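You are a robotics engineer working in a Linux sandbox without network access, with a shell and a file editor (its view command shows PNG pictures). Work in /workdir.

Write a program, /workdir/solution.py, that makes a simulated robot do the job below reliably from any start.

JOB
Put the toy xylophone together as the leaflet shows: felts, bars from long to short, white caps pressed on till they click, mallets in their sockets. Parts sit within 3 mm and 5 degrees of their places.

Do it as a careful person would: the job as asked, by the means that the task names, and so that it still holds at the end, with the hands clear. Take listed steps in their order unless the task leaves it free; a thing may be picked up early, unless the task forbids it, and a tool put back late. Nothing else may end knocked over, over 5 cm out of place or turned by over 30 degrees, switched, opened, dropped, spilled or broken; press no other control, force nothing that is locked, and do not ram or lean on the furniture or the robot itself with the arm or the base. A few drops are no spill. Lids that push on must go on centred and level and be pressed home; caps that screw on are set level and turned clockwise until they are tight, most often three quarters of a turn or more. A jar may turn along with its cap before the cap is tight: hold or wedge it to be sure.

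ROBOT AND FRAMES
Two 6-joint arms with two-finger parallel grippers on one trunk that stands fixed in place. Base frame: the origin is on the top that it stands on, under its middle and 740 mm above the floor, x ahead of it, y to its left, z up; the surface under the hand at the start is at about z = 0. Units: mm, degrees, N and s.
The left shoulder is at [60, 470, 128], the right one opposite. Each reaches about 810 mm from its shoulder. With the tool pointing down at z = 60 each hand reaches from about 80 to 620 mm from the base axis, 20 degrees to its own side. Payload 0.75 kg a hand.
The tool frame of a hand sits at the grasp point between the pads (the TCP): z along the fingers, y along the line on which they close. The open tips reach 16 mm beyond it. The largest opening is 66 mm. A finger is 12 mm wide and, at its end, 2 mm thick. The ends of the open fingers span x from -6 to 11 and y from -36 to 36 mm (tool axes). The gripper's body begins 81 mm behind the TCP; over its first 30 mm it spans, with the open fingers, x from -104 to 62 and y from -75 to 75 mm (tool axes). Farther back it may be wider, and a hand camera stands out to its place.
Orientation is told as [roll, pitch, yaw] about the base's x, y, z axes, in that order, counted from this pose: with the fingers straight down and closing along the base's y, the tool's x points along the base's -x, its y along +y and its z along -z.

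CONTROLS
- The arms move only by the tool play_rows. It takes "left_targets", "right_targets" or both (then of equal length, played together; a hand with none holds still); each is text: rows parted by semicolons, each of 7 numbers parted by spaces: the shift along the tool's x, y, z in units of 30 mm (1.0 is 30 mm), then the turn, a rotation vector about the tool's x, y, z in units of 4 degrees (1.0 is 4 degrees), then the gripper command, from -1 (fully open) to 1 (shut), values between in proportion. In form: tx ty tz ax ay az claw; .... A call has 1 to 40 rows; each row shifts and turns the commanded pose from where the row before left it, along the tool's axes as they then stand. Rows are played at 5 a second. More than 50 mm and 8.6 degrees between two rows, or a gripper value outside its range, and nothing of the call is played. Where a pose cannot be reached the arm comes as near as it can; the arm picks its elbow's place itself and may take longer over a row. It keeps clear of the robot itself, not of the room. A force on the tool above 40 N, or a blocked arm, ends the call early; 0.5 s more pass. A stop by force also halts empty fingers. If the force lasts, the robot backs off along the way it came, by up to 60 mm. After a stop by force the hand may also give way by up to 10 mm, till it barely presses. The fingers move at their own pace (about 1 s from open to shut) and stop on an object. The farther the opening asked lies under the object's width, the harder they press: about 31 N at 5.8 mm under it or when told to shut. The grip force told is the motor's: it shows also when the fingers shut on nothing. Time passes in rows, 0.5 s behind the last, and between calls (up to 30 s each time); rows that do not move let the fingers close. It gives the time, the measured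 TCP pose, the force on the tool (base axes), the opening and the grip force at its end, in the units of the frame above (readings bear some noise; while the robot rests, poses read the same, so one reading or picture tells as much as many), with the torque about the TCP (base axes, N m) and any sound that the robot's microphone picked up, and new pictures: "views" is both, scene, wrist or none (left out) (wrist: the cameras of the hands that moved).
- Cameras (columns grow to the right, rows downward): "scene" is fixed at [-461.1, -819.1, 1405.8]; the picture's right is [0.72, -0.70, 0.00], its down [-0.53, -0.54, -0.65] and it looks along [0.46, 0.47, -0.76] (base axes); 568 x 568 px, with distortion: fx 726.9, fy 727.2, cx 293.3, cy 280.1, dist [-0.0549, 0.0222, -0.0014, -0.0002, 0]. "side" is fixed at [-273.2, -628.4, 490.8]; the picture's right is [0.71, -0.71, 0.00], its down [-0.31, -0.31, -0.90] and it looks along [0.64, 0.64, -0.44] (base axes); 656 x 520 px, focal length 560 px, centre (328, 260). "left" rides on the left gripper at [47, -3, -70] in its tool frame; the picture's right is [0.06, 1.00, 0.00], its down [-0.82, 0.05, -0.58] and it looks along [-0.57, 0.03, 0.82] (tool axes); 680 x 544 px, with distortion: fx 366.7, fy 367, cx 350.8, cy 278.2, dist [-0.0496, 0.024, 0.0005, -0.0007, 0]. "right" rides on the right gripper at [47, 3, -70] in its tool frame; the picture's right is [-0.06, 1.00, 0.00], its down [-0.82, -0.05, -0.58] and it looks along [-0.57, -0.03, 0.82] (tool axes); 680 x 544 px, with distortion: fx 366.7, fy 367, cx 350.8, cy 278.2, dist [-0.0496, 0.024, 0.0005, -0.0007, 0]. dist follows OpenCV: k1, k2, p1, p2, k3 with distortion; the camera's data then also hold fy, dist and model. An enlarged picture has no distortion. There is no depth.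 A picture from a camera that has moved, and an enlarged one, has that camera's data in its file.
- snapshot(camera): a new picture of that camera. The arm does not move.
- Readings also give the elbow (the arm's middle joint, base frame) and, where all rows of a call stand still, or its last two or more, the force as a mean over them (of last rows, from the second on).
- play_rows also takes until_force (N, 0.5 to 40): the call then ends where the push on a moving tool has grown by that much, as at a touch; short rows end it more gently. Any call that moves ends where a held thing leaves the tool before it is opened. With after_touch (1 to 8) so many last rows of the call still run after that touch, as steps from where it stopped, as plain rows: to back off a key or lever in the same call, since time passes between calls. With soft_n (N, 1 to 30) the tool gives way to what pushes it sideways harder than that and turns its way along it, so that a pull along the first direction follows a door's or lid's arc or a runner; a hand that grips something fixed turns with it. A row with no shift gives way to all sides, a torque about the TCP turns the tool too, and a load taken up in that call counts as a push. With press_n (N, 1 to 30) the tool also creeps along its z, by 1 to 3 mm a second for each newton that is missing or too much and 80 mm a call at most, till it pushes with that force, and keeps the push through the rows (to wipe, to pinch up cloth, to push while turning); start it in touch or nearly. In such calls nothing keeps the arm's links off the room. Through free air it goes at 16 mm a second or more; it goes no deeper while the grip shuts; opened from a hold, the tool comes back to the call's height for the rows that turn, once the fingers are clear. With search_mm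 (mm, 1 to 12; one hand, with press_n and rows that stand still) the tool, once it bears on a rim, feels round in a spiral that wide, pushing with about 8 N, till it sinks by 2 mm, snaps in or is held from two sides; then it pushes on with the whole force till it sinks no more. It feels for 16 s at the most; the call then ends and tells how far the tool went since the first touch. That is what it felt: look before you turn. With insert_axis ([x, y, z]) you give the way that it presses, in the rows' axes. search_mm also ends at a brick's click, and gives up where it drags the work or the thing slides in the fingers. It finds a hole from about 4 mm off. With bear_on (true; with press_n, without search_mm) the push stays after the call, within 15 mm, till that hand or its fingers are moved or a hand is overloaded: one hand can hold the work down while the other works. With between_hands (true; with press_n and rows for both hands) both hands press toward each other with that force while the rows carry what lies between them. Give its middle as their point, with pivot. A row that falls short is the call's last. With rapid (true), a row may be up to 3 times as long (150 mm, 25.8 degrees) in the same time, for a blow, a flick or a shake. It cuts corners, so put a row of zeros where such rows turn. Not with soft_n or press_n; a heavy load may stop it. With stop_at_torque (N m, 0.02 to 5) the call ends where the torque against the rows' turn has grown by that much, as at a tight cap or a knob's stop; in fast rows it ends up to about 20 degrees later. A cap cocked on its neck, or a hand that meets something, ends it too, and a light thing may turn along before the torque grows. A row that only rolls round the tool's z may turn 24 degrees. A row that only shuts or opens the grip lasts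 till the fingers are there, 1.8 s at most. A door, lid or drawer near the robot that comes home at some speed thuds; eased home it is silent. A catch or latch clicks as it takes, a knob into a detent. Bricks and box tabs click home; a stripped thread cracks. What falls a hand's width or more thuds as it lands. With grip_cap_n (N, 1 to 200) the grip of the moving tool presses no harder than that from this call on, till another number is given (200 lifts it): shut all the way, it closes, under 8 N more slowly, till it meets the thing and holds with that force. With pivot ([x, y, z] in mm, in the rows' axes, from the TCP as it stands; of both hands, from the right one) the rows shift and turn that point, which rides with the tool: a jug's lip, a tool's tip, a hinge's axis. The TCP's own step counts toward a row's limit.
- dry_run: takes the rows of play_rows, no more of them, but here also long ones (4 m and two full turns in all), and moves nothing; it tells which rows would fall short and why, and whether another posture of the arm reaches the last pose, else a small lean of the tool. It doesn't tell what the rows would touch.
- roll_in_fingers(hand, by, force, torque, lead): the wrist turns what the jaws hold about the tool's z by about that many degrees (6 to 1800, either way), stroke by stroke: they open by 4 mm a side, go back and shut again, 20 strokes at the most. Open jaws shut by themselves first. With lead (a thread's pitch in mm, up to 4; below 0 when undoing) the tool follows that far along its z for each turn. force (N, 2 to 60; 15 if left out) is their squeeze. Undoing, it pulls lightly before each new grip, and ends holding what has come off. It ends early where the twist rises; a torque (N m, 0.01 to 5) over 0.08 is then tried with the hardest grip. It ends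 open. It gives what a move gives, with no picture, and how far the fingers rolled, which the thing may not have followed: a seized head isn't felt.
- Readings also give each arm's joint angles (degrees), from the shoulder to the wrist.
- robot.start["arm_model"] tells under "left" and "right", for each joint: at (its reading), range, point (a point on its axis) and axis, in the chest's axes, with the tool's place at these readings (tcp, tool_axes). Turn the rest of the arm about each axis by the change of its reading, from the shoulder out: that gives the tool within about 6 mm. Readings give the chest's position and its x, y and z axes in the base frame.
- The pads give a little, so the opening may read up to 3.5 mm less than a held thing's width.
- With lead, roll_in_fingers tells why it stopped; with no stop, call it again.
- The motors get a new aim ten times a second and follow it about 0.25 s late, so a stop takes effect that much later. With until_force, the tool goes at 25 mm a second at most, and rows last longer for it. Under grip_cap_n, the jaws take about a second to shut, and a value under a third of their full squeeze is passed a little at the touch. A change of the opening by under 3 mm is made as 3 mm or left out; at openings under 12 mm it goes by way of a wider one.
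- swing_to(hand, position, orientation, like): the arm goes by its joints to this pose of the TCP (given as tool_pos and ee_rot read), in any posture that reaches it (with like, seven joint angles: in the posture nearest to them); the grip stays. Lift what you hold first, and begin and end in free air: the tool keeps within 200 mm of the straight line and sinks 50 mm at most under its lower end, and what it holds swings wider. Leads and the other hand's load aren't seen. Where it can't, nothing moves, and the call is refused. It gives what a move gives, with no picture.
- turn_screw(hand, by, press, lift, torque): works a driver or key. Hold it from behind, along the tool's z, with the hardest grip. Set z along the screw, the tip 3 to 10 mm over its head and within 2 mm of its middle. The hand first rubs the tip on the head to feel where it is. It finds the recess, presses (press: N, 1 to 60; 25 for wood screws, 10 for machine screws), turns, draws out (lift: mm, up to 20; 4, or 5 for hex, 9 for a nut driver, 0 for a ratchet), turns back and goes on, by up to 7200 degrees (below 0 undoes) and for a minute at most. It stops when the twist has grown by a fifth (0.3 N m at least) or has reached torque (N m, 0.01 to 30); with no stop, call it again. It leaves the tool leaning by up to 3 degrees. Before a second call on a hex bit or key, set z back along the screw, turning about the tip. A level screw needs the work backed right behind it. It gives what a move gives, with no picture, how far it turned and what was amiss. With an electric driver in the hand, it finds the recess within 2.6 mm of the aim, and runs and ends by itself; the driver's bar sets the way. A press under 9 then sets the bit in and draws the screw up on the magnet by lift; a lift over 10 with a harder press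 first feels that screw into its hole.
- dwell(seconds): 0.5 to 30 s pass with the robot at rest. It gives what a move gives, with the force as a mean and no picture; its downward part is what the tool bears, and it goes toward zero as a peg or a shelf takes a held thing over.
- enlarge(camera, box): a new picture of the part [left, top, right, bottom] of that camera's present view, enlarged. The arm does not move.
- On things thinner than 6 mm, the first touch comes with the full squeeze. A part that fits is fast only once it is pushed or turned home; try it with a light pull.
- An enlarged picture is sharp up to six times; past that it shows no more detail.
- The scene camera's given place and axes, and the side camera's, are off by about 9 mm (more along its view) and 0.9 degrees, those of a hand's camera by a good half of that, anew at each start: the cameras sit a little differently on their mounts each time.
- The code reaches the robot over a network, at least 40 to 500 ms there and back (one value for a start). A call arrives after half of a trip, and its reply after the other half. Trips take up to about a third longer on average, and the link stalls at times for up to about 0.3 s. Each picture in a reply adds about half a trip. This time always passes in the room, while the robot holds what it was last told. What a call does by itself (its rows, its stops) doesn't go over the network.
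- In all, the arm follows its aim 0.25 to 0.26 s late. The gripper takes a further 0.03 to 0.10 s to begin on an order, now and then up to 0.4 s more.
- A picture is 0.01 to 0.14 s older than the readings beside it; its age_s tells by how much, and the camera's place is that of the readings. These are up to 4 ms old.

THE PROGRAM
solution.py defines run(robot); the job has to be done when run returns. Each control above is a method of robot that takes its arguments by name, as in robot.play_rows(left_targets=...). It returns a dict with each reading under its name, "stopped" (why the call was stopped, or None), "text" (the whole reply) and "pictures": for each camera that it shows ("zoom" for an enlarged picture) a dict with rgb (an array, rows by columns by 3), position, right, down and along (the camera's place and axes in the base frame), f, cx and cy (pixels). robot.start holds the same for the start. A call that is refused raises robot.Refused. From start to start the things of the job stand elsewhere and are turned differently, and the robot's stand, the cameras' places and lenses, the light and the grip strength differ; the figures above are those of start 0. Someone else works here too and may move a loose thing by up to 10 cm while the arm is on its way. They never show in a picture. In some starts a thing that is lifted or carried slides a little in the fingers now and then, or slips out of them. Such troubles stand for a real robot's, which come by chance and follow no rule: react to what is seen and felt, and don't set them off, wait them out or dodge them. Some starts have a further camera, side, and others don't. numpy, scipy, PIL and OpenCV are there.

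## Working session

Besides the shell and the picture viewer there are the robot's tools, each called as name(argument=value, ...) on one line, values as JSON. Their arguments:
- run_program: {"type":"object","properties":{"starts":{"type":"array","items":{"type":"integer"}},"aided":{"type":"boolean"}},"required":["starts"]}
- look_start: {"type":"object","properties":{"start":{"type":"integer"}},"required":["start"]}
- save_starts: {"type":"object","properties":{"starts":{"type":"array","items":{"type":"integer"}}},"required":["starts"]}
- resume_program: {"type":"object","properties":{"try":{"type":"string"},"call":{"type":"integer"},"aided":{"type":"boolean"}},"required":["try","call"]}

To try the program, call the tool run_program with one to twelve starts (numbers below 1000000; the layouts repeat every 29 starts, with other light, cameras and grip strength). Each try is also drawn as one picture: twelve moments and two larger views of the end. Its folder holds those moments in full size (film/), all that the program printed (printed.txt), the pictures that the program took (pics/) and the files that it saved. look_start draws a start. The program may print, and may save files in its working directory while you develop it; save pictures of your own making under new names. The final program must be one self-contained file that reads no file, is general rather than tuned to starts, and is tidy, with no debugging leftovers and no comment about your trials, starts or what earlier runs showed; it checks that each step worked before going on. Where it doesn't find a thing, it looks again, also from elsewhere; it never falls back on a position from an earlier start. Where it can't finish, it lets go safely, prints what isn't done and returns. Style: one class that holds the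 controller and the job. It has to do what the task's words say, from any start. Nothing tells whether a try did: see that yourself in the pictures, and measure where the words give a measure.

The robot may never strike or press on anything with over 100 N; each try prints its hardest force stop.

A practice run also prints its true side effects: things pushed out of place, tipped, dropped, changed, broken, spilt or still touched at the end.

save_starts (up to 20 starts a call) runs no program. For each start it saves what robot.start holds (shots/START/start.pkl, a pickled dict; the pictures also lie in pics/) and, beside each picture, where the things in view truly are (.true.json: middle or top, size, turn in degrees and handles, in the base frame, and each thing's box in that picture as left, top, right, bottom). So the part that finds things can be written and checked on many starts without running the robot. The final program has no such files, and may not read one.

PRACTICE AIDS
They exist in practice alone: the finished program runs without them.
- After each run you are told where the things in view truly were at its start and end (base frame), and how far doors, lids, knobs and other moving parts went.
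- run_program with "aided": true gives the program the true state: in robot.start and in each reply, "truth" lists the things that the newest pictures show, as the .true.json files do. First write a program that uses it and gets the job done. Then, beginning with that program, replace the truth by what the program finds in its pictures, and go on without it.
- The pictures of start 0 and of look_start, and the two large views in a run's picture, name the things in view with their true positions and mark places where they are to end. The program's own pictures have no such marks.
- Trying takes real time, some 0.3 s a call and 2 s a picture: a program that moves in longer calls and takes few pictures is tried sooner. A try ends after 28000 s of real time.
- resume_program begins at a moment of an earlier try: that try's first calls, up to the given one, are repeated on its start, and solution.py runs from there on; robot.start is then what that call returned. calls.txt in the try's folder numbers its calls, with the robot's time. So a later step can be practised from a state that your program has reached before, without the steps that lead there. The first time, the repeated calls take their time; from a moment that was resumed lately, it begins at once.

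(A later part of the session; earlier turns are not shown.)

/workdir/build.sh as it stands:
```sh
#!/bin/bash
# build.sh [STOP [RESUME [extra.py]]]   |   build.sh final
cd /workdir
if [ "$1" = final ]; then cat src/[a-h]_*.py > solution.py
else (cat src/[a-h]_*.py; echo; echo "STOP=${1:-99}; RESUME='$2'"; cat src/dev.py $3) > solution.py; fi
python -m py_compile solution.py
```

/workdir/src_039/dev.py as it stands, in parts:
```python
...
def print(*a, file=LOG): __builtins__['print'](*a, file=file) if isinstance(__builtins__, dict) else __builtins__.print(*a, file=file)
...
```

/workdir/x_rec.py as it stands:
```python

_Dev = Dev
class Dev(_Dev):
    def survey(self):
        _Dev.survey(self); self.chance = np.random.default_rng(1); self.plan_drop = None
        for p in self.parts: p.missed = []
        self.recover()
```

```bash
cd /workdir && cat src/g_steps.py
```

```text
    # ------------------------------------------------------------ measuring at close range

    def see_loose(self, hand, part):
        """Looks at a loose part again; tells how far it lies from where it was thought to be."""
        before, lying = part.at, part.kind == "cap" or part.at[2, 3] < part.height + 3
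        turns, shifts = ((0.4, 0.4, 3), (6, 6, 1.0)) if lying else ((2, 2, 3), (6, 6, 3))
        view = self.look(hand)
        found = self.spot(view, part, doubt(before, flat(*before[:3, 3]), turns, shifts))
        if not found:
            part.lost = True
            part.missed.append(before)
            raise RuntimeError("it is not where it was")
        if part.kind == "cap" and hole_shows([(view, found)], 1) > 0.1:
            part.at = found.at @ pose(rot(y=np.pi))
            return np.inf
        part.at = found.at
        return norm(put(before, part.balls[:, :3]) - put(part.at, part.balls[:, :3])).max()

    def see_frame(self, view, held=()):
        """The frame's pose as this view has it, which takes up the arm's remaining error."""
        at, others = self.frame.at, self.solids(self.frame) + list(held)
        spread = doubt(at, view.eye, 0.25, 2) + doubt(at, at, (0, 0, 0.4), (1.5, 1.5, 0))
        found = fit(view, self.built(0.5).shape, at, spread, others)
        if found.share < LOCKED:
            wider = fit(view, self.built(0.5).shape, at, 4 * spread, others, WIDE)
            found = wider if wider.share > found.share + 0.03 else found
        if found.share < LOCKED - 0.18 or found.count < 40:
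            return None
        spread = found.spread + doubt(found.at, found.at, 0.15, 0.7)
        found = fit(view, self.built(0).shape, found.at, spread, others, WIDE[3:])
        self.frame.at = flat(*found.at[:2, 3], 0, heading(found.at))
        return found.at

    def see_held(self, view):
        """Measures how the part sits in the fingers; gives its solids."""
        held, tool = self.held, self.tool(view.hand)
        at, tips, others = tool @ held.at, tool @ pose(place=TIP), self.solids()
        found = fit(view, held.part.shape, at, doubt(at, tips, (0.7, 1.5, 0.7), (1.5, 1.2, 1.0)), others)
        for swung in (0, -10, 10, -22, 22) if found.share < LOCKED + 0.1 else (0,):
            guess = tips @ pose(rot(y=swung * DEG)) @ inv(tips) @ at
            slid = fit(view, held.part.shape, guess, doubt(guess, tips, (1.5, 6, 1.5), (6, 1.2, 4)), others, WIDE)
            found = slid if slid.share > found.share + 0.03 else found
        if found.share < LOCKED - 0.1:
            raise RuntimeError("it cannot be made out in the fingers")
        held.at = inv(tool) @ found.at
        return [placed(found.at, faces) for faces in held.part.shape.solids]

    def holding(self, hand, part):
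        return abs(self.opening(hand) - part.width + 1.2) < 3

    def seated(self, part, at):
        """Whether a part that is seen at this pose is on its pins or in its socket."""
        seat, axis = self.seat(part), 2 if part.kind == "cap" else 0
        lean = norm(np.cross(at[:3, axis], seat[:3, axis])) / DEG
        return norm(put(at, part.lead) - put(seat, part.lead)) < 3.5 and lean < (9 if part.kind == "cap" else 5)

    def check(self, hand, part):
        """Looks whether the part that was just let go sits in its place."""
        view = self.look(hand)
        seen = self.see_frame(view)
        self.frame.lost = seen is None
        if seen is not None:
            guess = seen @ inv(self.frame.at) @ part.at
            found = fit(view, part.shape, guess, doubt(guess, guess, 1.5, 2), self.solids(part))
            part.at = self.frame.at @ inv(seen) @ found.at
            if found.share > LOCKED - 0.05 and self.seated(part, part.at):
                return
        part.lost = True
        raise RuntimeError("it is not seen in its place")

    # ------------------------------------------------------------ handling

    def fetch(self, part):
        """Grips a part and lifts it; gives the plan for carrying it."""
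        for _ in range(6):
            way = self.way = self.plan(part)
            hand, grip = way.hand, inv(part.at) @ way.tool
            self.engage(hand)
            self.travel(hand, way.tool @ flat(z=-LOOK_BACK))
            if self.see_loose(hand, part) > 14:
                continue
            self.grip(hand, part.width + GAPE)
            self.move(hand, shifted(part.at @ grip, z=HOVER))
            if self.see_loose(hand, part) < 7:
                break
            self.rise(hand, 60)
        else:
            raise RuntimeError("it does not stay in one place")
        if self.glide(hand, part.at @ grip, TIP) > 3:
            raise RuntimeError("the fingers do not get down to it")
        self.grip(hand, 0)
        if not self.holding(hand, part):
            raise RuntimeError("the fingers did not close on it")
        off = (inv(self.tool(hand)) @ part.at - inv(grip))[:3, 3]
        self.held, part.lost = Item(hand=hand, part=part, at=shifted(inv(way.grip), off[0], 0, off[2])), True
        self.rise(hand, 70)
        return way

    def release(self, at):
        """Lets go of the held part, which rests at this pose, and draws the hand back."""
        hand, part = self.held.hand, self.held.part
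        self.held, part.at, part.lost = None, at, False
        self.grip(hand, part.width + 9)
        if part.kind == "mallet" and at[2, 0] > 0.7:
            start = self.tool(hand)
            for back in (25, 60):
                self.move(hand, start @ flat(z=-back))
        else:
            self.rise(hand, 20)
            self.rise(hand, 55)
        self.grip(hand, 66)

    def put_down(self, stops):
        """Lays the held part on the table, at the first of these stops that the hand can reach."""
        hand, part = self.held.hand, self.held.part
        solids = self.room + self.solids()
        tools = (self.access(hand, part, stop, inv(self.held.at), solids, False)[1] for stop in stops)
        tool = next((tool for tool in tools if tool is not None), None)
        if tool is None:
            raise RuntimeError("there is no room to put it down")
        at = tool @ self.held.at
        self.engage(hand)
        self.travel(hand, shifted(tool, z=HOVER + 10))
        with suppress(RuntimeError):
            self.see_held(self.look(hand))
        self.glide(hand, shifted(at @ inv(self.held.at), z=-4), self.held.at[:3, 3], 9, 2.5)
        self.release(at)

    def set_in(self):
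        """Lowers the held part onto its pins or into its socket and lets go of it."""
        hand, part = self.held.hand, self.held.part
        seat, misses, above = None, 0, part.entry + HOVER
        for _ in range(12):
            if seat is None:
                solids = self.room + self.solids()
                _, tool = self.access(hand, part, self.seat(part), inv(self.held.at), solids, False)
                if tool is None:
                    raise RuntimeError("it cannot be brought to its place in this grip")
                seat = inv(self.frame.at) @ tool @ self.held.at
                self.engage(hand)
                self.travel(hand, shifted(tool, z=above))
            view = self.look(hand)
            seen = self.see_frame(view, self.see_held(view))
            if seen is None:
                self.frame.lost, seat = True, None
                self.rise(hand, 60)
                self.search(self.frame)
                continue
            goal = seen @ seat @ inv(self.held.at)
            off = norm(untwist(inv(self.tool(hand)) @ shifted(goal, z=above)) * np.repeat((200, 1), 3))
            if off > 40:
                seat = None
            elif off > 16:
                self.move(hand, shifted(goal, z=above))
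            else:
                aside = (0, 0, 1.3, -1.3, 2.6, -2.6)[misses] * unit(goal[:2, 0] + goal[:2, 2] * np.sign(goal[2, 0]))
                if self.lower_in(hand, part, shifted(goal, *aside)):
                    return self.release(self.frame.at @ seat)
                misses += 1
                self.move(hand, shifted(self.tool(hand), z=12))
                self.move(hand, shifted(goal, z=above))
                if misses > 5:
                    break
        raise RuntimeError("it does not go on")

    def lower_in(self, hand, part, goal):
        """Tells whether the part went on; a cap is also pressed till it clicks."""
        lead, self.clicked = put(self.held.at, part.lead), False
        height = self.glide(hand, goal, lead, part.entry)
        if part.kind == "cap" and height < part.entry - 3.5 and not self.clicked:
            self.glide(hand, shifted(goal, z=-4.5), lead, 12, 22)
        return height < (part.entry - 3.5 if part.kind == "cap" else 7.5) or self.clicked

    def push_home(self, part):
        """Presses a cap that sits on its pin with the tips of the shut fingers, till it clicks.

        The push has to be central. The tips creep away from the shoulder under load, so their long
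        side is laid that way, and where the cap stays silent they try again a little to the side.
        """
        solids, top, ways = self.room + self.solids(part), put(self.seat(part), (0, 0, 7)), []
        tips = Item(turns=[flat(yaw=yaw * DEG) for yaw in (0, 160, -160)], width=part.width, entry=part.entry)
        for hand, lean in product(HANDS, (0, 15, -15, 30, -30)):
            x, y, _ = top - shoulder(hand)
            aim = flat(*top, np.arctan2(y, x))
            ways.append((*self.access(hand, tips, aim, grasp(0, abs(lean) / 12, lean), solids, False), hand, aim))
        _, tool, hand, aim = min(ways, key=lambda way: way[0])
        if tool is None:
            raise RuntimeError("neither hand can press it")
        grip = inv(self.frame.at) @ tool
        self.engage(hand)
        self.travel(hand, shifted(tool, z=HOVER + 10))
        seen = self.see_frame(self.look(hand))
        if seen is None:
            self.frame.lost = True
            raise RuntimeError("the frame is not where it was")
        self.grip(hand, 0)
        for aside in ((-1.5, 0), (-3.5, 0), (-2, 1.5), (-2, -1.5), (1, 0)):
            if not self.clicked:
                self.glide(hand, shifted(seen @ grip, *aim[:2, :2] @ aside, -4), TIP, 14, 30)
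                self.rise(hand, 22)
        self.rise(hand, 40)
        self.grip(hand, 66)
        if not self.clicked:
            part.stuck = True
            raise RuntimeError("it does not click")

    def topple(self, part):
        """Pushes over a bar that stands on its edge, with the shut fingers."""
        solids, ways = self.room + self.solids(part), []
        for hand, yaw, side, lean in product(HANDS, (0, np.pi), (-1, 1), (0, 25)):
            at = flat(*part.at[:3, 3], heading(part.at) + yaw)
            tools = [at @ flat(y=side * y) @ grasp(0, 5, lean) for y in (-16, -8, 0, 8)]
            fallen = at @ flat(y=side * 17, z=-7)
            room = gaps(put(fallen, part.balls[:, :3]), solids[1:]).min()
            cost = self.strain(hand, tools + [shifted(tools[0], z=70)], 0, solids) + max(0, 16 - room)
            ways.append(Item(cost=cost, hand=hand, tools=tools, fallen=fallen))
        way = min(ways, key=lambda one: one.cost)
        if way.cost == np.inf:
            part.lost = True
            raise RuntimeError("it stands on its edge, out of reach")
        self.engage(way.hand)
        self.travel(way.hand, shifted(way.tools[0], z=70))
        self.grip(way.hand, 0)
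        part.at, part.lost = way.fallen, True
        self.glide(way.hand, way.tools[0], TIP)
        for tool in way.tools[1:]:
            self.move(way.hand, tool)
        self.rise(way.hand, 70)
        self.grip(way.hand, 66)

    # ------------------------------------------------------------ the steps

    def advance(self, part):
        """Brings a part one carry nearer to its place; tells whether it is home."""
        if part.kind == "bar" and tipped(part, part.at):
            self.topple(part)
            return False
        if not self.seated(part, part.at) or part.stuck:
            part.stuck = self.clicked = False
            way = self.fetch(part)
            if way.stop is not None:
                self.put_down([way.stop])
                return False
            self.set_in()
            self.check(way.hand, part)
        if part.kind == "cap" and not self.clicked:
            self.push_home(part)
        part.done, self.clicked = True, False
        return True

    def make_room(self, part):
        """Moves a part away from the frame if it lies too close; tells whether it now lies well."""
        if not self.crowded(part, part.at):
            return True
        self.fetch(part)
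        self.put_down(self.stops(part, self.room + self.solids(), 600))
        return False

    def recover(self):
        """After a mishap: lays down what is still held, and brings the hand up, open."""
        hand, held = self.held.hand if self.held else self.working, self.held
        tips = put(self.tool(hand), TIP)
        if held and self.holding(hand, held.part):
            self.rise(hand, np.clip(220 - tips[2], 0, 70))
            held.part.at = self.tool(hand) @ held.at
            return self.put_down(self.stops(held.part, self.room + self.solids(), 600))
        if held:
            self.held, held.part.at = None, flat(*tips[:2], held.part.height)
        self.grip(hand, np.clip(self.opening(hand) + 10, 30, 66))
        self.rise(hand, np.clip(150 - tips[2], 0, 70))
        self.grip(hand, 66)

    def persist(self, step, part):
        """Repeats a step on a part, recovering from mishaps, till it is done; tells whether it is."""
        troubles = 0
        for _ in range(24):
            try:
                self.way = None
                if troubles:
                    self.recover()
                for sought in (self.frame, part):
                    if sought.lost:
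                        self.search(sought)
                if step(part):
                    return True
                troubles = 0
            except RuntimeError as trouble:
                print(f"{part.name}: {trouble}")
                part.failed += [self.way] * bool(self.way)
                troubles += 1
                if troubles > 7:
                    break
        return False

    def withdraw(self):
        """Ends with both hands empty and clear of the work."""
        for _ in range(3):
            try:
                if not self.parts[-1].done:
                    self.recover()
                return self.park()
            except RuntimeError as trouble:
                print(f"on withdrawing: {trouble}")

    def work(self):
        try:
            self.survey()
            steps = [(self.make_room, part) for part in self.parts if not part.lost and self.crowded(part, part.at)]
            steps += [(self.advance, part) for part in self.parts]
            for step, part in steps:
                if not self.persist(step, part) and step == self.advance:
                    break
        except (RuntimeError, ValueError) as trouble:
            print(f"Cannot go on: {trouble}")
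        self.withdraw()
        left = [part.name for part in self.parts if not part.done]
        print("Not done: " + ", ".join(left) if left else "The xylophone is put together.")
```

```bash
cd /workdir && grep -n -E "^PART|TROUBLE|pick_out|plan " runs/041_start99/log.txt | awk -F: '$1>0' | grep -n -B3 -A8 "call 1272" | cut -c1-200; ls runs/041_start99/t1272.pkl; ./build.sh 16 041_start99/t1272 x_rec.py
```

```text
51-628:  plan cap 5 left cost 7.1 lean 30 at [ 80. 340.   7.] stop None
52-659:PART 15 cap 6 call 1250 t 1620.9 09:31:09
53-660:  plan cap 6 left cost 3.3 lean 15 at [460. 292.   7.] stop None
54:673:TROUBLE cap 6 call 1272 pic 151 injected drop
55-678:  pick_out cap 6 [152, 153, 154, 155] True (array([195.8,  28.8,   8.9]), array([ 0.,  0., -1.]))
56-679:  pick_out cap 6 [156, 157, 158, 159, 160] True (array([195.9,  29.9,   8.9]), array([ 0.,  0., -1.]))
57-680:  plan cap 6 left cost 108.9 lean 45 at [195.9  29.9   8.9] stop [135.   92.1   7. ]
58-699:  plan cap 6 left cost 108.3 lean 45 at [135.   92.1   7. ] stop [135.   92.1   7. ]
59-718:  plan cap 6 left cost 108.3 lean 45 at [135.   92.1   7. ] stop [135.   92.1   7. ]
60-737:  plan cap 6 left cost 108.3 lean 45 at [135.   92.1   7. ] stop [135.   92.1   7. ]
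61-756:  plan cap 6 left cost 108.3 lean 45 at [135.   92.1   7. ] stop [135.   92.1   7. ]
62-775:  plan cap 6 left cost 108.3 lean 45 at [135.   92.1   7. ] stop [135.   92.1   7. ]
runs/041_start99/t1272.pkl
```

resume_program(try="041_start99", call=1272)

```text
start 99: the program ran to its end; ended at 1844 s after 147 calls; force stops 0; side effects: none; picture: runs/042_start99/film.png
truly, at the start (base frame, mm): xylophone frame middle [312.0, 40.0, 28.0], turned -79.0 degrees; felt strip middle [455.0, 51.0, 13.0], turned -93.0 degrees; felt strip middle [503.0, 48.0, 13.0], turned -93.0 degrees; red xylophone bar middle [72.0, -145.0, 5.0], turned 70.0 degrees; orange xylophone bar middle [329.0, 339.0, 5.0], turned -65.0 degrees; yellow xylophone bar middle [412.0, -245.0, 5.0], turned -91.0 degrees; green xylophone bar middle [108.0, 245.0, 5.0], turned 27.0 degrees; teal xylophone bar middle [591.0, 453.0, 5.0], turned 140.0 degrees; blue xylophone bar middle [165.0, -311.0, 5.0], turned -21.0 degrees; purple xylophone bar middle [355.0, 489.0, 5.0], turned -148.0 degrees; pink xylophone bar middle [250.0, -226.0, 5.0], turned -7.0 degrees; wooden mallet middle [462.0, -244.0, 15.0], turned -176.0 degrees; wooden mallet middle [507.0, -241.0, 15.0], turned 4.0 degrees; pin cap middle [74.0, 341.0, 7.0], turned -147.0 degrees; pin cap middle [642.0, 274.0, 7.0], turned -63.0 degrees; pin cap middle [459.0, 371.0, 7.0], turned 55.0 degrees
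truly, at the end (base frame, mm): xylophone frame middle [312.0, 38.0, 28.0], turned -79.0 degrees; felt strip middle [269.0, 44.0, 33.0], turned -76.0 degrees; felt strip middle [349.0, 60.0, 33.0], turned -82.0 degrees; red xylophone bar middle [284.0, 182.0, 40.0], turned 11.0 degrees; orange xylophone bar middle [291.0, 145.0, 40.0], turned -169.0 degrees; yellow xylophone bar middle [297.0, 108.0, 40.0], turned -169.0 degrees; green xylophone bar middle [305.0, 71.0, 40.0], turned 11.0 degrees; teal xylophone bar middle [312.0, 34.0, 40.0], turned -169.0 degrees; blue xylophone bar middle [319.0, -4.0, 40.0], turned -169.0 degrees; purple xylophone bar middle [326.0, -41.0, 40.0], turned -169.0 degrees; pink xylophone bar middle [334.0, -78.0, 40.0], turned -169.0 degrees; wooden mallet middle [462.0, -244.0, 15.0], turned -176.0 degrees; wooden mallet middle [507.0, -241.0, 15.0], turned 4.0 degrees; pin cap middle [274.0, 26.0, 53.0], turned 106.0 degrees; pin cap middle [642.0, 274.0, 7.0], turned -63.0 degrees; pin cap middle [255.0, 100.0, 53.0], turned 39.0 degrees
done 16
```

```bash
cd /workdir && grep -E "^PART|TROUBLE|pick_out|plan |check|END|recover|Error|push_home" runs/042_start99/log.txt | cut -c1-200 | head -50
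```

```text
  recover True 0.0 [284.4  -6.5 104.7]
PART 15 cap 6 call 1276 t 1654.0 12:27:22
  pick_out cap 6 [152, 153, 154, 155] True (array([196.3,  28.6,   8.8]), array([-0.,  0., -1.]))
  pick_out cap 6 [156, 157, 158, 159, 160] True (array([195.8,  29.8,   8.8]), array([-0., -0., -1.]))
  plan cap 6 left cost 47.7 lean 45 at [195.8  29.8   8.8] stop [105.   64.9   7. ]
  plan cap 6 left cost 15.7 lean 45 at [105.   64.9   7. ] stop None
  check cap 6 True True
END call 1419 done 16
```

View /workdir/runs/042_start99/film.png

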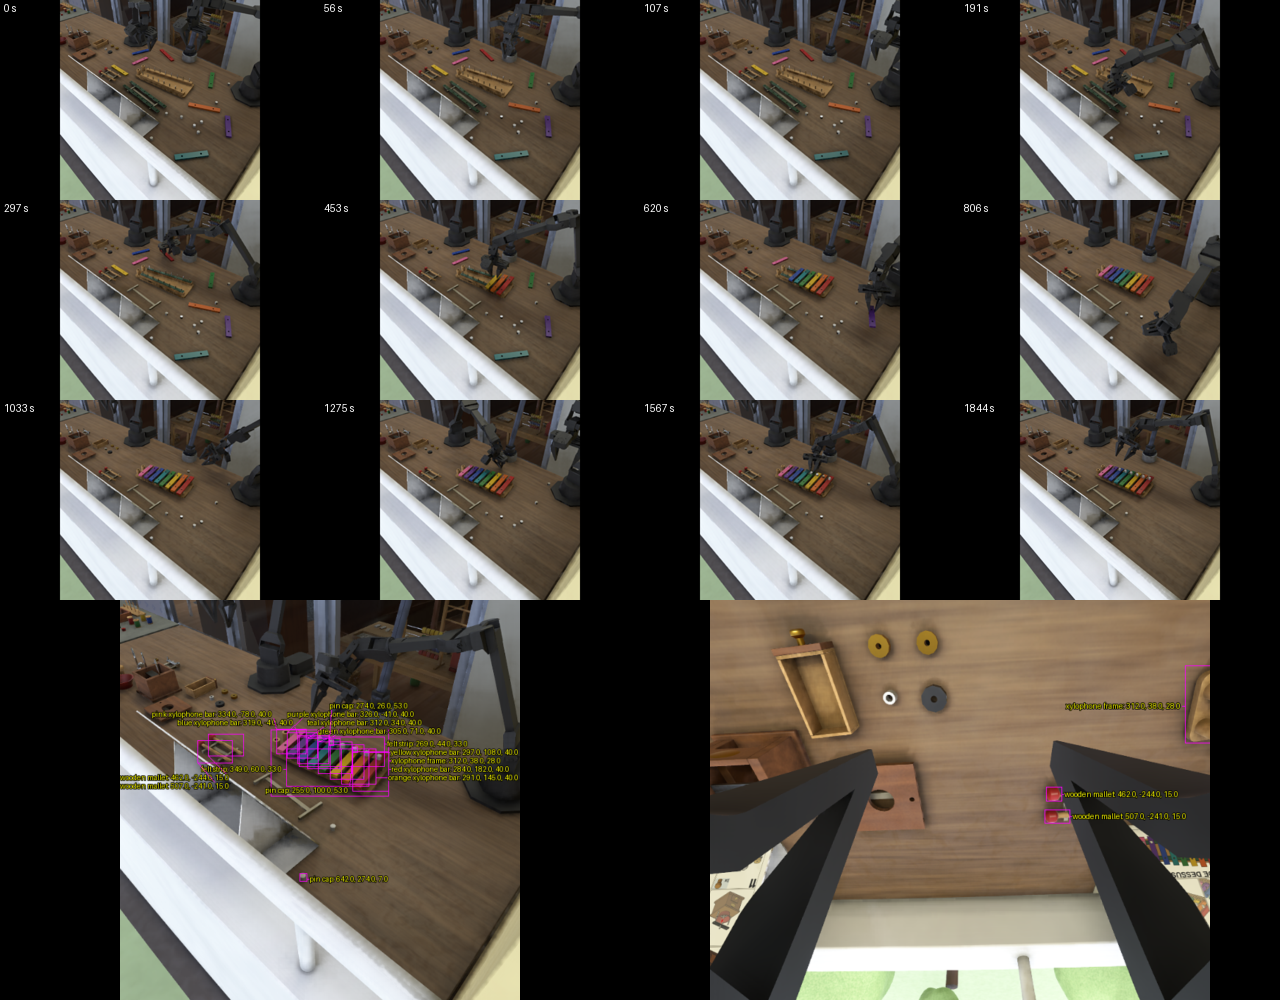

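```bash
cd /workdir && rm -rf src_042 && cp -r src src_042 && ./build.sh final && wc solution.py && (python -m pyflakes solution.py 2>&1 | head); awk 'length>120' solution.py | wc -l; grep -n -i -E "open\(|pickle|truth|debug|trial|start [0-9]" solution.py; df -h /workdir | tail -1
```

```text
 1583  9909 79122 solution.py
python3.13: No module named pyflakes
0
/dev/vda        252G   12G   70G  15% /
```

run_program(starts=[138,139,140,141,142,143])

```text
start 138: the program ran to its end; ended at 1488 s after 1077 calls; force stops 0; side effects: none; picture: runs/043_start138/film.png
truly, at the start (base frame, mm): xylophone frame middle [355.0, 47.0, 28.0], turned -89.0 degrees; felt strip middle [459.0, 29.0, 13.0], turned -91.0 degrees; felt strip middle [507.0, 29.0, 13.0], turned -91.0 degrees; red xylophone bar middle [178.0, -198.0, 5.0], turned 77.0 degrees; orange xylophone bar middle [272.0, 453.0, 5.0], turned 105.0 degrees; yellow xylophone bar middle [163.0, -355.0, 5.0], turned 175.0 degrees; green xylophone bar middle [172.0, 46.0, 5.0], turned -51.0 degrees; teal xylophone bar middle [119.0, 213.0, 5.0], turned -68.0 degrees; blue xylophone bar middle [191.0, -68.0, 5.0], turned -6.0 degrees; purple xylophone bar middle [476.0, 507.0, 5.0], turned 16.0 degrees; pink xylophone bar middle [276.0, -224.0, 5.0], turned -61.0 degrees; wooden mallet middle [441.0, -290.0, 15.0], turned -176.0 degrees; wooden mallet middle [485.0, -287.0, 15.0], turned 4.0 degrees; pin cap middle [442.0, 303.0, 7.0], turned 152.0 degrees; pin cap middle [236.0, 206.0, 7.0], turned 101.0 degrees; pin cap middle [245.0, 239.0, 7.0], turned -11.0 degrees
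truly, at the end (base frame, mm): xylophone frame middle [354.0, 48.0, 28.0], turned -90.0 degrees; felt strip middle [313.0, 61.0, 33.0], turned -87.0 degrees; felt strip middle [395.0, 62.0, 33.0], turned -93.0 degrees; red xylophone bar middle [354.0, 194.0, 40.0], turned -180.0 degrees; orange xylophone bar middle [354.0, 157.0, 40.0], turned 0.0 degrees; yellow xylophone bar middle [354.0, 119.0, 40.0], turned -180.0 degrees; green xylophone bar middle [354.0, 81.0, 40.0], turned -180.0 degrees; teal xylophone bar middle [353.0, 43.0, 40.0], turned -180.0 degrees; blue xylophone bar middle [354.0, 5.0, 40.0], turned 0.0 degrees; purple xylophone bar middle [353.0, -33.0, 40.0], turned 0.0 degrees; pink xylophone bar middle [354.0, -71.0, 40.0], turned -179.0 degrees; wooden mallet middle [330.0, -111.0, 89.0], turned 80.0 degrees; wooden mallet middle [380.0, -113.0, 89.0], turned 114.0 degrees; pin cap middle [312.0, 81.0, 53.0], turned -164.0 degrees; pin cap middle [321.0, -71.0, 53.0], turned 57.0 degrees; pin cap middle [319.0, -33.0, 53.0], turned 33.0 degrees
The xylophone is put together.

start 139: the program ran to its end; ended at 1327 s after 1136 calls; force stops 0; side effects: none; picture: runs/043_start139/film.png
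truly, at the start (base frame, mm): xylophone frame middle [321.0, 26.0, 28.0], turned -93.0 degrees; felt strip middle [437.0, 23.0, 13.0], turned -90.0 degrees; felt strip middle [485.0, 23.0, 13.0], turned -90.0 degrees; red xylophone bar middle [306.0, -303.0, 5.0], turned -82.0 degrees; orange xylophone bar middle [147.0, 12.0, 5.0], turned -167.0 degrees; yellow xylophone bar middle [168.0, -294.0, 5.0], turned -172.0 degrees; green xylophone bar middle [246.0, 352.0, 5.0], turned -87.0 degrees; teal xylophone bar middle [450.0, 371.0, 5.0], turned 141.0 degrees; blue xylophone bar middle [150.0, -122.0, 5.0], turned 95.0 degrees; purple xylophone bar middle [323.0, 531.0, 5.0], turned -178.0 degrees; pink xylophone bar middle [610.0, -276.0, 5.0], turned -105.0 degrees; wooden mallet middle [372.0, -295.0, 15.0], turned -175.0 degrees; wooden mallet middle [417.0, -291.0, 15.0], turned 5.0 degrees; pin cap middle [495.0, 231.0, 7.0], turned 22.0 degrees; pin cap middle [204.0, 144.0, 7.0], turned 72.0 degrees; pin cap middle [639.0, 360.0, 7.0], turned 8.0 degrees
truly, at the end (base frame, mm): xylophone frame middle [321.0, 26.0, 28.0], turned -93.0 degrees; felt strip middle [282.0, 41.0, 33.0], turned -90.0 degrees; felt strip middle [363.0, 37.0, 33.0], turned -96.0 degrees; red xylophone bar middle [329.0, 173.0, 40.0], turned -3.0 degrees; orange xylophone bar middle [327.0, 135.0, 40.0], turned -3.0 degrees; yellow xylophone bar middle [325.0, 96.0, 40.0], turned 177.0 degrees; green xylophone bar middle [322.0, 59.0, 40.0], turned 177.0 degrees; teal xylophone bar middle [321.0, 21.0, 40.0], turned 178.0 degrees; blue xylophone bar middle [319.0, -17.0, 40.0], turned -3.0 degrees; purple xylophone bar middle [316.0, -56.0, 40.0], turned -3.0 degrees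; pink xylophone bar middle [314.0, -93.0, 40.0], turned 177.0 degrees; wooden mallet middle [289.0, -131.0, 89.0], turned 78.0 degrees; wooden mallet middle [337.0, -134.0, 89.0], turned 111.0 degrees; pin cap middle [281.0, -53.0, 53.0], turned 20.0 degrees; pin cap middle [282.0, -91.0, 53.0], turned 23.0 degrees; pin cap middle [281.0, 61.0, 53.0], turned 47.0 degrees
yellow bar: it is not where it was
The xylophone is put together.

start 140: the program ran to its end; ended at 1151 s after 1118 calls; force stops 0; side effects: none; picture: runs/043_start140/film.png
truly, at the start (base frame, mm): xylophone frame middle [281.0, -18.0, 28.0], turned -99.0 degrees; felt strip middle [418.0, -25.0, 13.0], turned -89.0 degrees; felt strip middle [466.0, -24.0, 13.0], turned -89.0 degrees; red xylophone bar middle [258.0, -337.0, 5.0], turned 85.0 degrees; orange xylophone bar middle [316.0, 321.0, 5.0], turned -91.0 degrees; yellow xylophone bar middle [335.0, -310.0, 5.0], turned -67.0 degrees; green xylophone bar middle [221.0, 276.0, 5.0], turned 126.0 degrees; teal xylophone bar middle [373.0, 309.0, 5.0], turned -86.0 degrees; blue xylophone bar middle [49.0, -126.0, 5.0], turned -131.0 degrees; purple xylophone bar middle [47.0, 199.0, 5.0], turned 142.0 degrees; pink xylophone bar middle [493.0, -435.0, 5.0], turned 23.0 degrees; wooden mallet middle [418.0, -291.0, 15.0], turned 180.0 degrees; wooden mallet middle [462.0, -291.0, 15.0], turned 0.0 degrees; pin cap middle [525.0, 357.0, 7.0], turned 123.0 degrees; pin cap middle [364.0, 426.0, 7.0], turned -66.0 degrees; pin cap middle [519.0, 263.0, 7.0], turned -170.0 degrees
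truly, at the end (base frame, mm): xylophone frame middle [280.0, -16.0, 28.0], turned -99.0 degrees; felt strip middle [242.0, 5.0, 33.0], turned -96.0 degrees; felt strip middle [323.0, -10.0, 33.0], turned -103.0 degrees; red xylophone bar middle [304.0, 129.0, 40.0], turned -9.0 degrees; orange xylophone bar middle [297.0, 92.0, 40.0], turned 170.0 degrees; yellow xylophone bar middle [292.0, 53.0, 40.0], turned 170.0 degrees; green xylophone bar middle [285.0, 16.0, 40.0], turned -9.0 degrees; teal xylophone bar middle [279.0, -22.0, 40.0], turned 171.0 degrees; blue xylophone bar middle [274.0, -59.0, 40.0], turned 170.0 degrees; purple xylophone bar middle [268.0, -97.0, 40.0], turned -9.0 degrees; pink xylophone bar middle [261.0, -134.0, 40.0], turned -9.0 degrees; wooden mallet middle [230.0, -169.0, 89.0], turned 72.0 degrees; wooden mallet middle [276.0, -180.0, 89.0], turned 103.0 degrees; pin cap middle [248.0, 61.0, 53.0], turned 89.0 degrees; pin cap middle [256.0, 137.0, 53.0], turned -44.0 degrees; pin cap middle [236.0, -53.0, 53.0], turned -121.0 degrees
cap 2: refused: it found no way there; nothing moved
The xylophone is put together.

start 141: the program ran to its end; ended at 1198 s after 1080 calls; force stops 0; side effects: none; picture: runs/043_start141/film.png
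truly, at the start (base frame, mm): xylophone frame middle [273.0, 41.0, 28.0], turned -88.0 degrees; felt strip middle [394.0, 21.0, 13.0], turned -93.0 degrees; felt strip middle [442.0, 19.0, 13.0], turned -93.0 degrees; red xylophone bar middle [252.0, -245.0, 5.0], turned -92.0 degrees; orange xylophone bar middle [261.0, 311.0, 5.0], turned -49.0 degrees; yellow xylophone bar middle [364.0, -249.0, 5.0], turned -93.0 degrees; green xylophone bar middle [476.0, 498.0, 5.0], turned 151.0 degrees; teal xylophone bar middle [38.0, 182.0, 5.0], turned -67.0 degrees; blue xylophone bar middle [138.0, -129.0, 5.0], turned -66.0 degrees; purple xylophone bar middle [122.0, 43.0, 5.0], turned 83.0 degrees; pink xylophone bar middle [308.0, -310.0, 5.0], turned 90.0 degrees; wooden mallet middle [430.0, -291.0, 15.0], turned -162.0 degrees; wooden mallet middle [472.0, -277.0, 15.0], turned 18.0 degrees; pin cap middle [457.0, 314.0, 7.0], turned 90.0 degrees; pin cap middle [393.0, 288.0, 7.0], turned -77.0 degrees; pin cap middle [149.0, 181.0, 7.0], turned -172.0 degrees
truly, at the end (base frame, mm): xylophone frame middle [273.0, 40.0, 28.0], turned -88.0 degrees; felt strip middle [233.0, 52.0, 33.0], turned -84.0 degrees; felt strip middle [314.0, 55.0, 33.0], turned -91.0 degrees; red xylophone bar middle [267.0, 186.0, 40.0], turned -177.0 degrees; orange xylophone bar middle [269.0, 150.0, 40.0], turned -178.0 degrees; yellow xylophone bar middle [271.0, 111.0, 40.0], turned 3.0 degrees; green xylophone bar middle [271.0, 74.0, 40.0], turned -177.0 degrees; teal xylophone bar middle [274.0, 36.0, 40.0], turned 3.0 degrees; blue xylophone bar middle [275.0, -3.0, 40.0], turned -178.0 degrees; purple xylophone bar middle [277.0, -40.0, 40.0], turned -177.0 degrees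; pink xylophone bar middle [278.0, -79.0, 40.0], turned -178.0 degrees; wooden mallet middle [256.0, -119.0, 89.0], turned 98.0 degrees; wooden mallet middle [301.0, -119.0, 89.0], turned 161.0 degrees; pin cap middle [227.0, 110.0, 53.0], turned -179.0 degrees; pin cap middle [234.0, 34.0, 53.0], turned -75.0 degrees; pin cap middle [245.0, -80.0, 53.0], turned 104.0 degrees
The xylophone is put together.

start 142: the program ran to its end; ended at 1466 s after 1267 calls; force stops 0; side effects: none; picture: runs/043_start142/film.png
truly, at the start (base frame, mm): xylophone frame middle [278.0, 54.0, 28.0], turned 84.0 degrees; felt strip middle [458.0, 22.0, 13.0], turned -93.0 degrees; felt strip middle [506.0, 20.0, 13.0], turned -93.0 degrees; red xylophone bar middle [104.0, -183.0, 5.0], turned -172.0 degrees; orange xylophone bar middle [350.0, 344.0, 5.0], turned -90.0 degrees; yellow xylophone bar middle [365.0, -274.0, 5.0], turned -66.0 degrees; green xylophone bar middle [173.0, 311.0, 5.0], turned -5.0 degrees; teal xylophone bar middle [420.0, 381.0, 5.0], turned 98.0 degrees; blue xylophone bar middle [204.0, -371.0, 5.0], turned 142.0 degrees; purple xylophone bar middle [275.0, 326.0, 5.0], turned -91.0 degrees; pink xylophone bar middle [413.0, -440.0, 5.0], turned 151.0 degrees; wooden mallet middle [466.0, -240.0, 15.0], turned -178.0 degrees; wooden mallet middle [511.0, -238.0, 15.0], turned 2.0 degrees; pin cap middle [475.0, 309.0, 7.0], turned 58.0 degrees; pin cap middle [476.0, 521.0, 7.0], turned 158.0 degrees; pin cap middle [532.0, 333.0, 7.0], turned -61.0 degrees
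truly, at the end (base frame, mm): xylophone frame middle [279.0, 53.0, 28.0], turned 84.0 degrees; felt strip middle [237.0, 42.0, 33.0], turned -99.0 degrees; felt strip middle [318.0, 35.0, 33.0], turned -92.0 degrees; red xylophone bar middle [265.0, -93.0, 40.0], turned -5.0 degrees; orange xylophone bar middle [267.0, -56.0, 40.0], turned 174.0 degrees; yellow xylophone bar middle [271.0, -17.0, 40.0], turned -5.0 degrees; green xylophone bar middle [275.0, 20.0, 40.0], turned 174.0 degrees; teal xylophone bar middle [279.0, 58.0, 40.0], turned 174.0 degrees; blue xylophone bar middle [283.0, 96.0, 40.0], turned 174.0 degrees; purple xylophone bar middle [287.0, 135.0, 40.0], turned 174.0 degrees; pink xylophone bar middle [290.0, 172.0, 40.0], turned 174.0 degrees; wooden mallet middle [272.0, 216.0, 89.0], turned 32.0 degrees; wooden mallet middle [318.0, 209.0, 89.0], turned -101.0 degrees; pin cap middle [314.0, -60.0, 53.0], turned -103.0 degrees; pin cap middle [323.0, 169.0, 53.0], turned -145.0 degrees; pin cap middle [315.0, -21.0, 53.0], turned -36.0 degrees
mallet 2: it cannot be made out in the fingers
The xylophone is put together.

start 143: the program ran to its end; ended at 1089 s after 1074 calls; force stops 0; side effects: none; picture: runs/043_start143/film.png
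truly, at the start (base frame, mm): xylophone frame middle [333.0, 47.0, 28.0], turned -94.0 degrees; felt strip middle [451.0, 17.0, 13.0], turned -93.0 degrees; felt strip middle [499.0, 15.0, 13.0], turned -93.0 degrees; red xylophone bar middle [266.0, -297.0, 5.0], turned -72.0 degrees; orange xylophone bar middle [620.0, 364.0, 5.0], turned -57.0 degrees; yellow xylophone bar middle [422.0, -241.0, 5.0], turned -91.0 degrees; green xylophone bar middle [303.0, 332.0, 5.0], turned -140.0 degrees; teal xylophone bar middle [402.0, 330.0, 5.0], turned -86.0 degrees; blue xylophone bar middle [62.0, -240.0, 5.0], turned 81.0 degrees; purple xylophone bar middle [179.0, 220.0, 5.0], turned -105.0 degrees; pink xylophone bar middle [362.0, -279.0, 5.0], turned -91.0 degrees; wooden mallet middle [474.0, -285.0, 15.0], turned -179.0 degrees; wooden mallet middle [519.0, -284.0, 15.0], turned 1.0 degrees; pin cap middle [491.0, 535.0, 7.0], turned 7.0 degrees; pin cap middle [213.0, 55.0, 7.0], turned 89.0 degrees; pin cap middle [495.0, 309.0, 7.0], turned -149.0 degrees
truly, at the end (base frame, mm): xylophone frame middle [334.0, 47.0, 28.0], turned -94.0 degrees; felt strip middle [295.0, 64.0, 33.0], turned -91.0 degrees; felt strip middle [376.0, 59.0, 33.0], turned -98.0 degrees; red xylophone bar middle [345.0, 194.0, 40.0], turned -4.0 degrees; orange xylophone bar middle [342.0, 156.0, 40.0], turned -4.0 degrees; yellow xylophone bar middle [339.0, 117.0, 40.0], turned 176.0 degrees; green xylophone bar middle [337.0, 80.0, 40.0], turned -4.0 degrees; teal xylophone bar middle [333.0, 42.0, 40.0], turned -4.0 degrees; blue xylophone bar middle [330.0, 4.0, 40.0], turned 176.0 degrees; purple xylophone bar middle [327.0, -34.0, 40.0], turned 176.0 degrees;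 pink xylophone bar middle [325.0, -72.0, 40.0], turned 176.0 degrees; wooden mallet middle [298.0, -110.0, 89.0], turned 91.0 degrees; wooden mallet middle [344.0, -116.0, 89.0], turned 109.0 degrees; pin cap middle [297.0, 197.0, 53.0], turned -73.0 degrees; pin cap middle [292.0, -69.0, 53.0], turned 26.0 degrees; pin cap middle [294.0, 45.0, 53.0], turned 147.0 degrees
The xylophone is put together.
```

```bash
cd /workdir && ls runs/043_start138 && ls runs/043_start138/film && ls runs/043_start138/pics | tail -6 && python -c "
import cv2,glob
for f in sorted(glob.glob('runs/043_start138/film/*.png'))[-4:]: print(f, cv2.imread(f).shape)"
```

```text
calls.txt
film
film.png
pics
printed.txt
solution.py
00_0s.png
01_35s.png
02_100s.png
03_146s.png
04_249s.png
05_343s.png
06_525s.png
07_721s.png
08_887s.png
09_1037s.png
10_1276s.png
11_1488s.png
983_left.json
983_left.png
987_left.json
987_left.png
990_left.json
990_left.png
runs/043_start138/film/08_887s.png (400, 640, 3)
runs/043_start138/film/09_1037s.png (400, 640, 3)
runs/043_start138/film/10_1276s.png (400, 640, 3)
runs/043_start138/film/11_1488s.png (400, 640, 3)
```

```bash
cd /workdir && cat > endv.py <<'E'
import sys, glob, cv2, numpy as np, os
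# last wrist pictures of each try of a run
rows=[]
for d in sorted(glob.glob('runs/%s_start*'%sys.argv[1])):
    fs=sorted(glob.glob(d+'/pics/*.png'), key=lambda f:int(os.path.basename(f).split('_')[0]))
    ims=[]
    for k in map(int,sys.argv[2:]):
        im=cv2.resize(cv2.imread(fs[k]),None,fx=.62,fy=.62,interpolation=cv2.INTER_AREA)
        cv2.putText(im,d[9:]+' '+os.path.basename(fs[k])[:-4],(4,14),0,.45,(0,255,255),1); ims.append(im)
    rows+=ims
while len(rows)%3: rows.append(rows[0]*0)
cv2.imwrite('v/end.png',np.vstack([np.hstack(rows[i:i+3]) for i in range(0,len(rows),3)]))
E
python endv.py 043 -1
```

```text
(no output)
```

View /workdir/v/end.png

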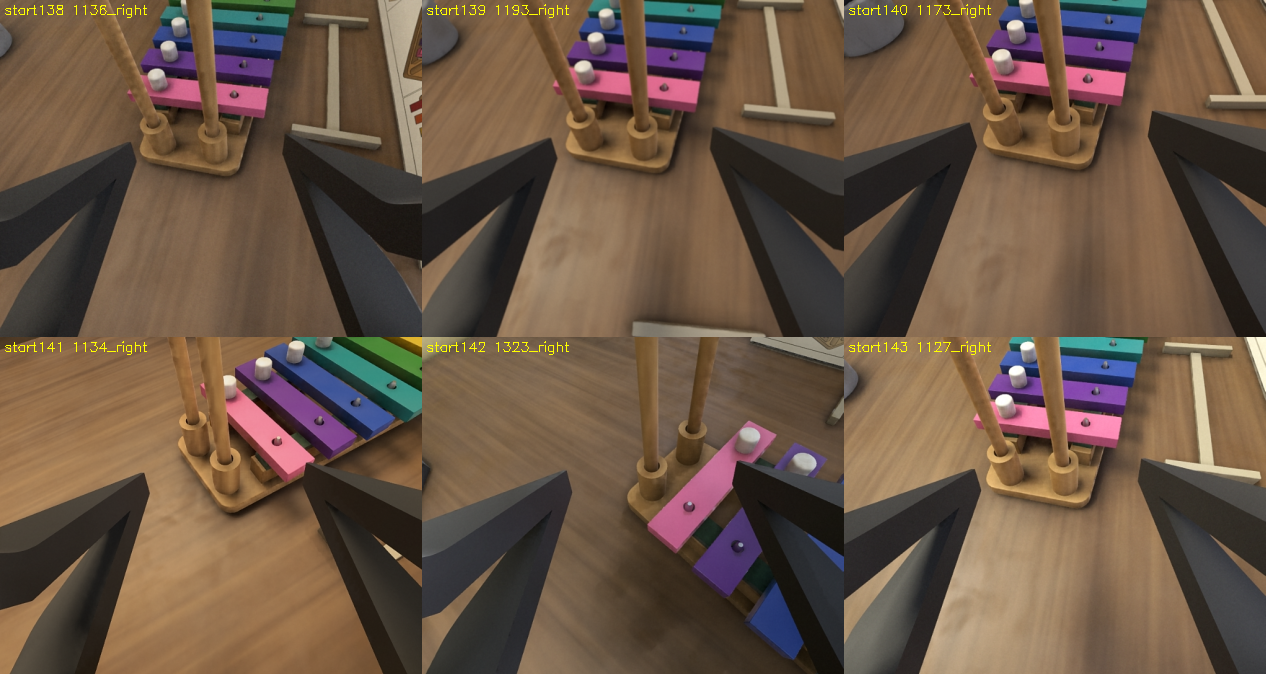

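```bash
cd /workdir && cat runs/043_start142/printed.txt | cut -c1-200; tail -3 runs/043_start142/calls.txt | cut -c1-250; grep -c -i -E "snap |click|heard" runs/043_start*/calls.txt; cat > endf.py <<'E'
import sys, glob, cv2, numpy as np
ims=[]
for d in sorted(glob.glob('runs/%s_start*'%sys.argv[1])):
    im=cv2.imread(sorted(glob.glob(d+'/film/*.png'))[-1])
    h=cv2.cvtColor(im,cv2.COLOR_BGR2HSV)
    s=1
    for lo,hi in ((82,98),(100,118),(122,145),(20,35),(45,75)):
        s=np.minimum(s,cv2.blur(np.float32((h[...,0]>=lo)&(h[...,0]<=hi)&(h[...,1]>100)&(h[...,2]>30)),(61,61)))
    y,x=np.unravel_index(cv2.GaussianBlur(s,(0,0),9).argmax(),s.shape)
    c=cv2.resize(cv2.getRectSubPix(im,(170,130),(float(x),float(y-8))),None,fx=2.5,fy=2.5,interpolation=cv2.INTER_CUBIC)
    cv2.putText(c,d[9:],(4,14),0,.5,(0,255,255),1); ims.append(c)
while len(ims)%3: ims.append(ims[0]*0)
cv2.imwrite('v/end.png',np.vstack([np.hstack(ims[i:i+3]) for i in range(0,len(ims),3)]))
E
python endf.py 043
```

```text
mallet 2: it cannot be made out in the fingers
The xylophone is put together.
1265 1463.2 s swing_to
1266 1464.6 s swing_to
1267 1466.0 s swing_to
runs/043_start138/calls.txt:0
runs/043_start139/calls.txt:0
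runs/043_start140/calls.txt:0
runs/043_start141/calls.txt:0
runs/043_start142/calls.txt:0
runs/043_start143/calls.txt:0
```

View /workdir/v/end.png

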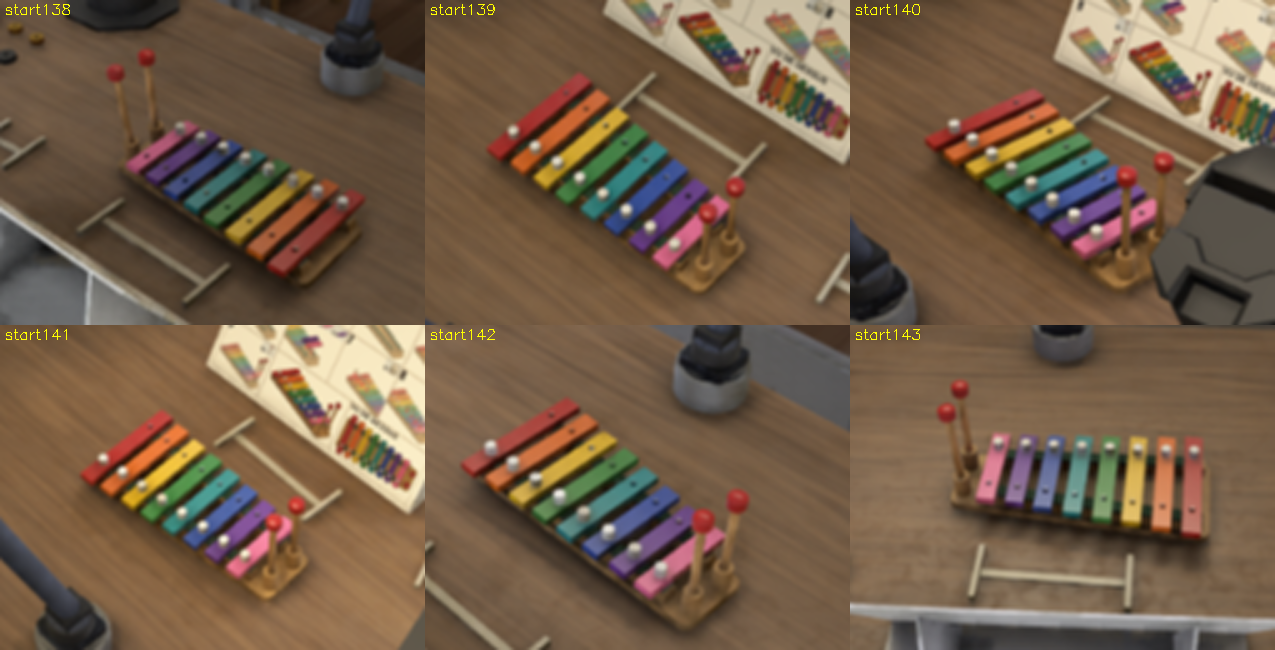

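```bash
cd /workdir && cat > lastv.py <<'E'
import sys, glob, cv2, numpy as np, os
d='runs/'+sys.argv[1]; s=float(sys.argv[2]); cols=int(sys.argv[3])
fs=sorted(glob.glob(d+'/pics/*.png'), key=lambda f:int(os.path.basename(f).split('_')[0]))
rows=[]
for k in map(int,sys.argv[4:]):
    im=cv2.resize(cv2.imread(fs[k]),None,fx=s,fy=s,interpolation=cv2.INTER_AREA)
    cv2.putText(im,'%d '%k+os.path.basename(fs[k])[:-4],(4,14),0,.45,(0,255,255),1); rows.append(im)
while len(rows)%cols: rows.append(rows[0]*0)
cv2.imwrite('v/end.png',np.vstack([np.hstack(rows[i:i+cols]) for i in range(0,len(rows),cols)]))
E
python lastv.py 043_start142 0.38 5 $(seq -25 -1)
```

```text
(no output)
```

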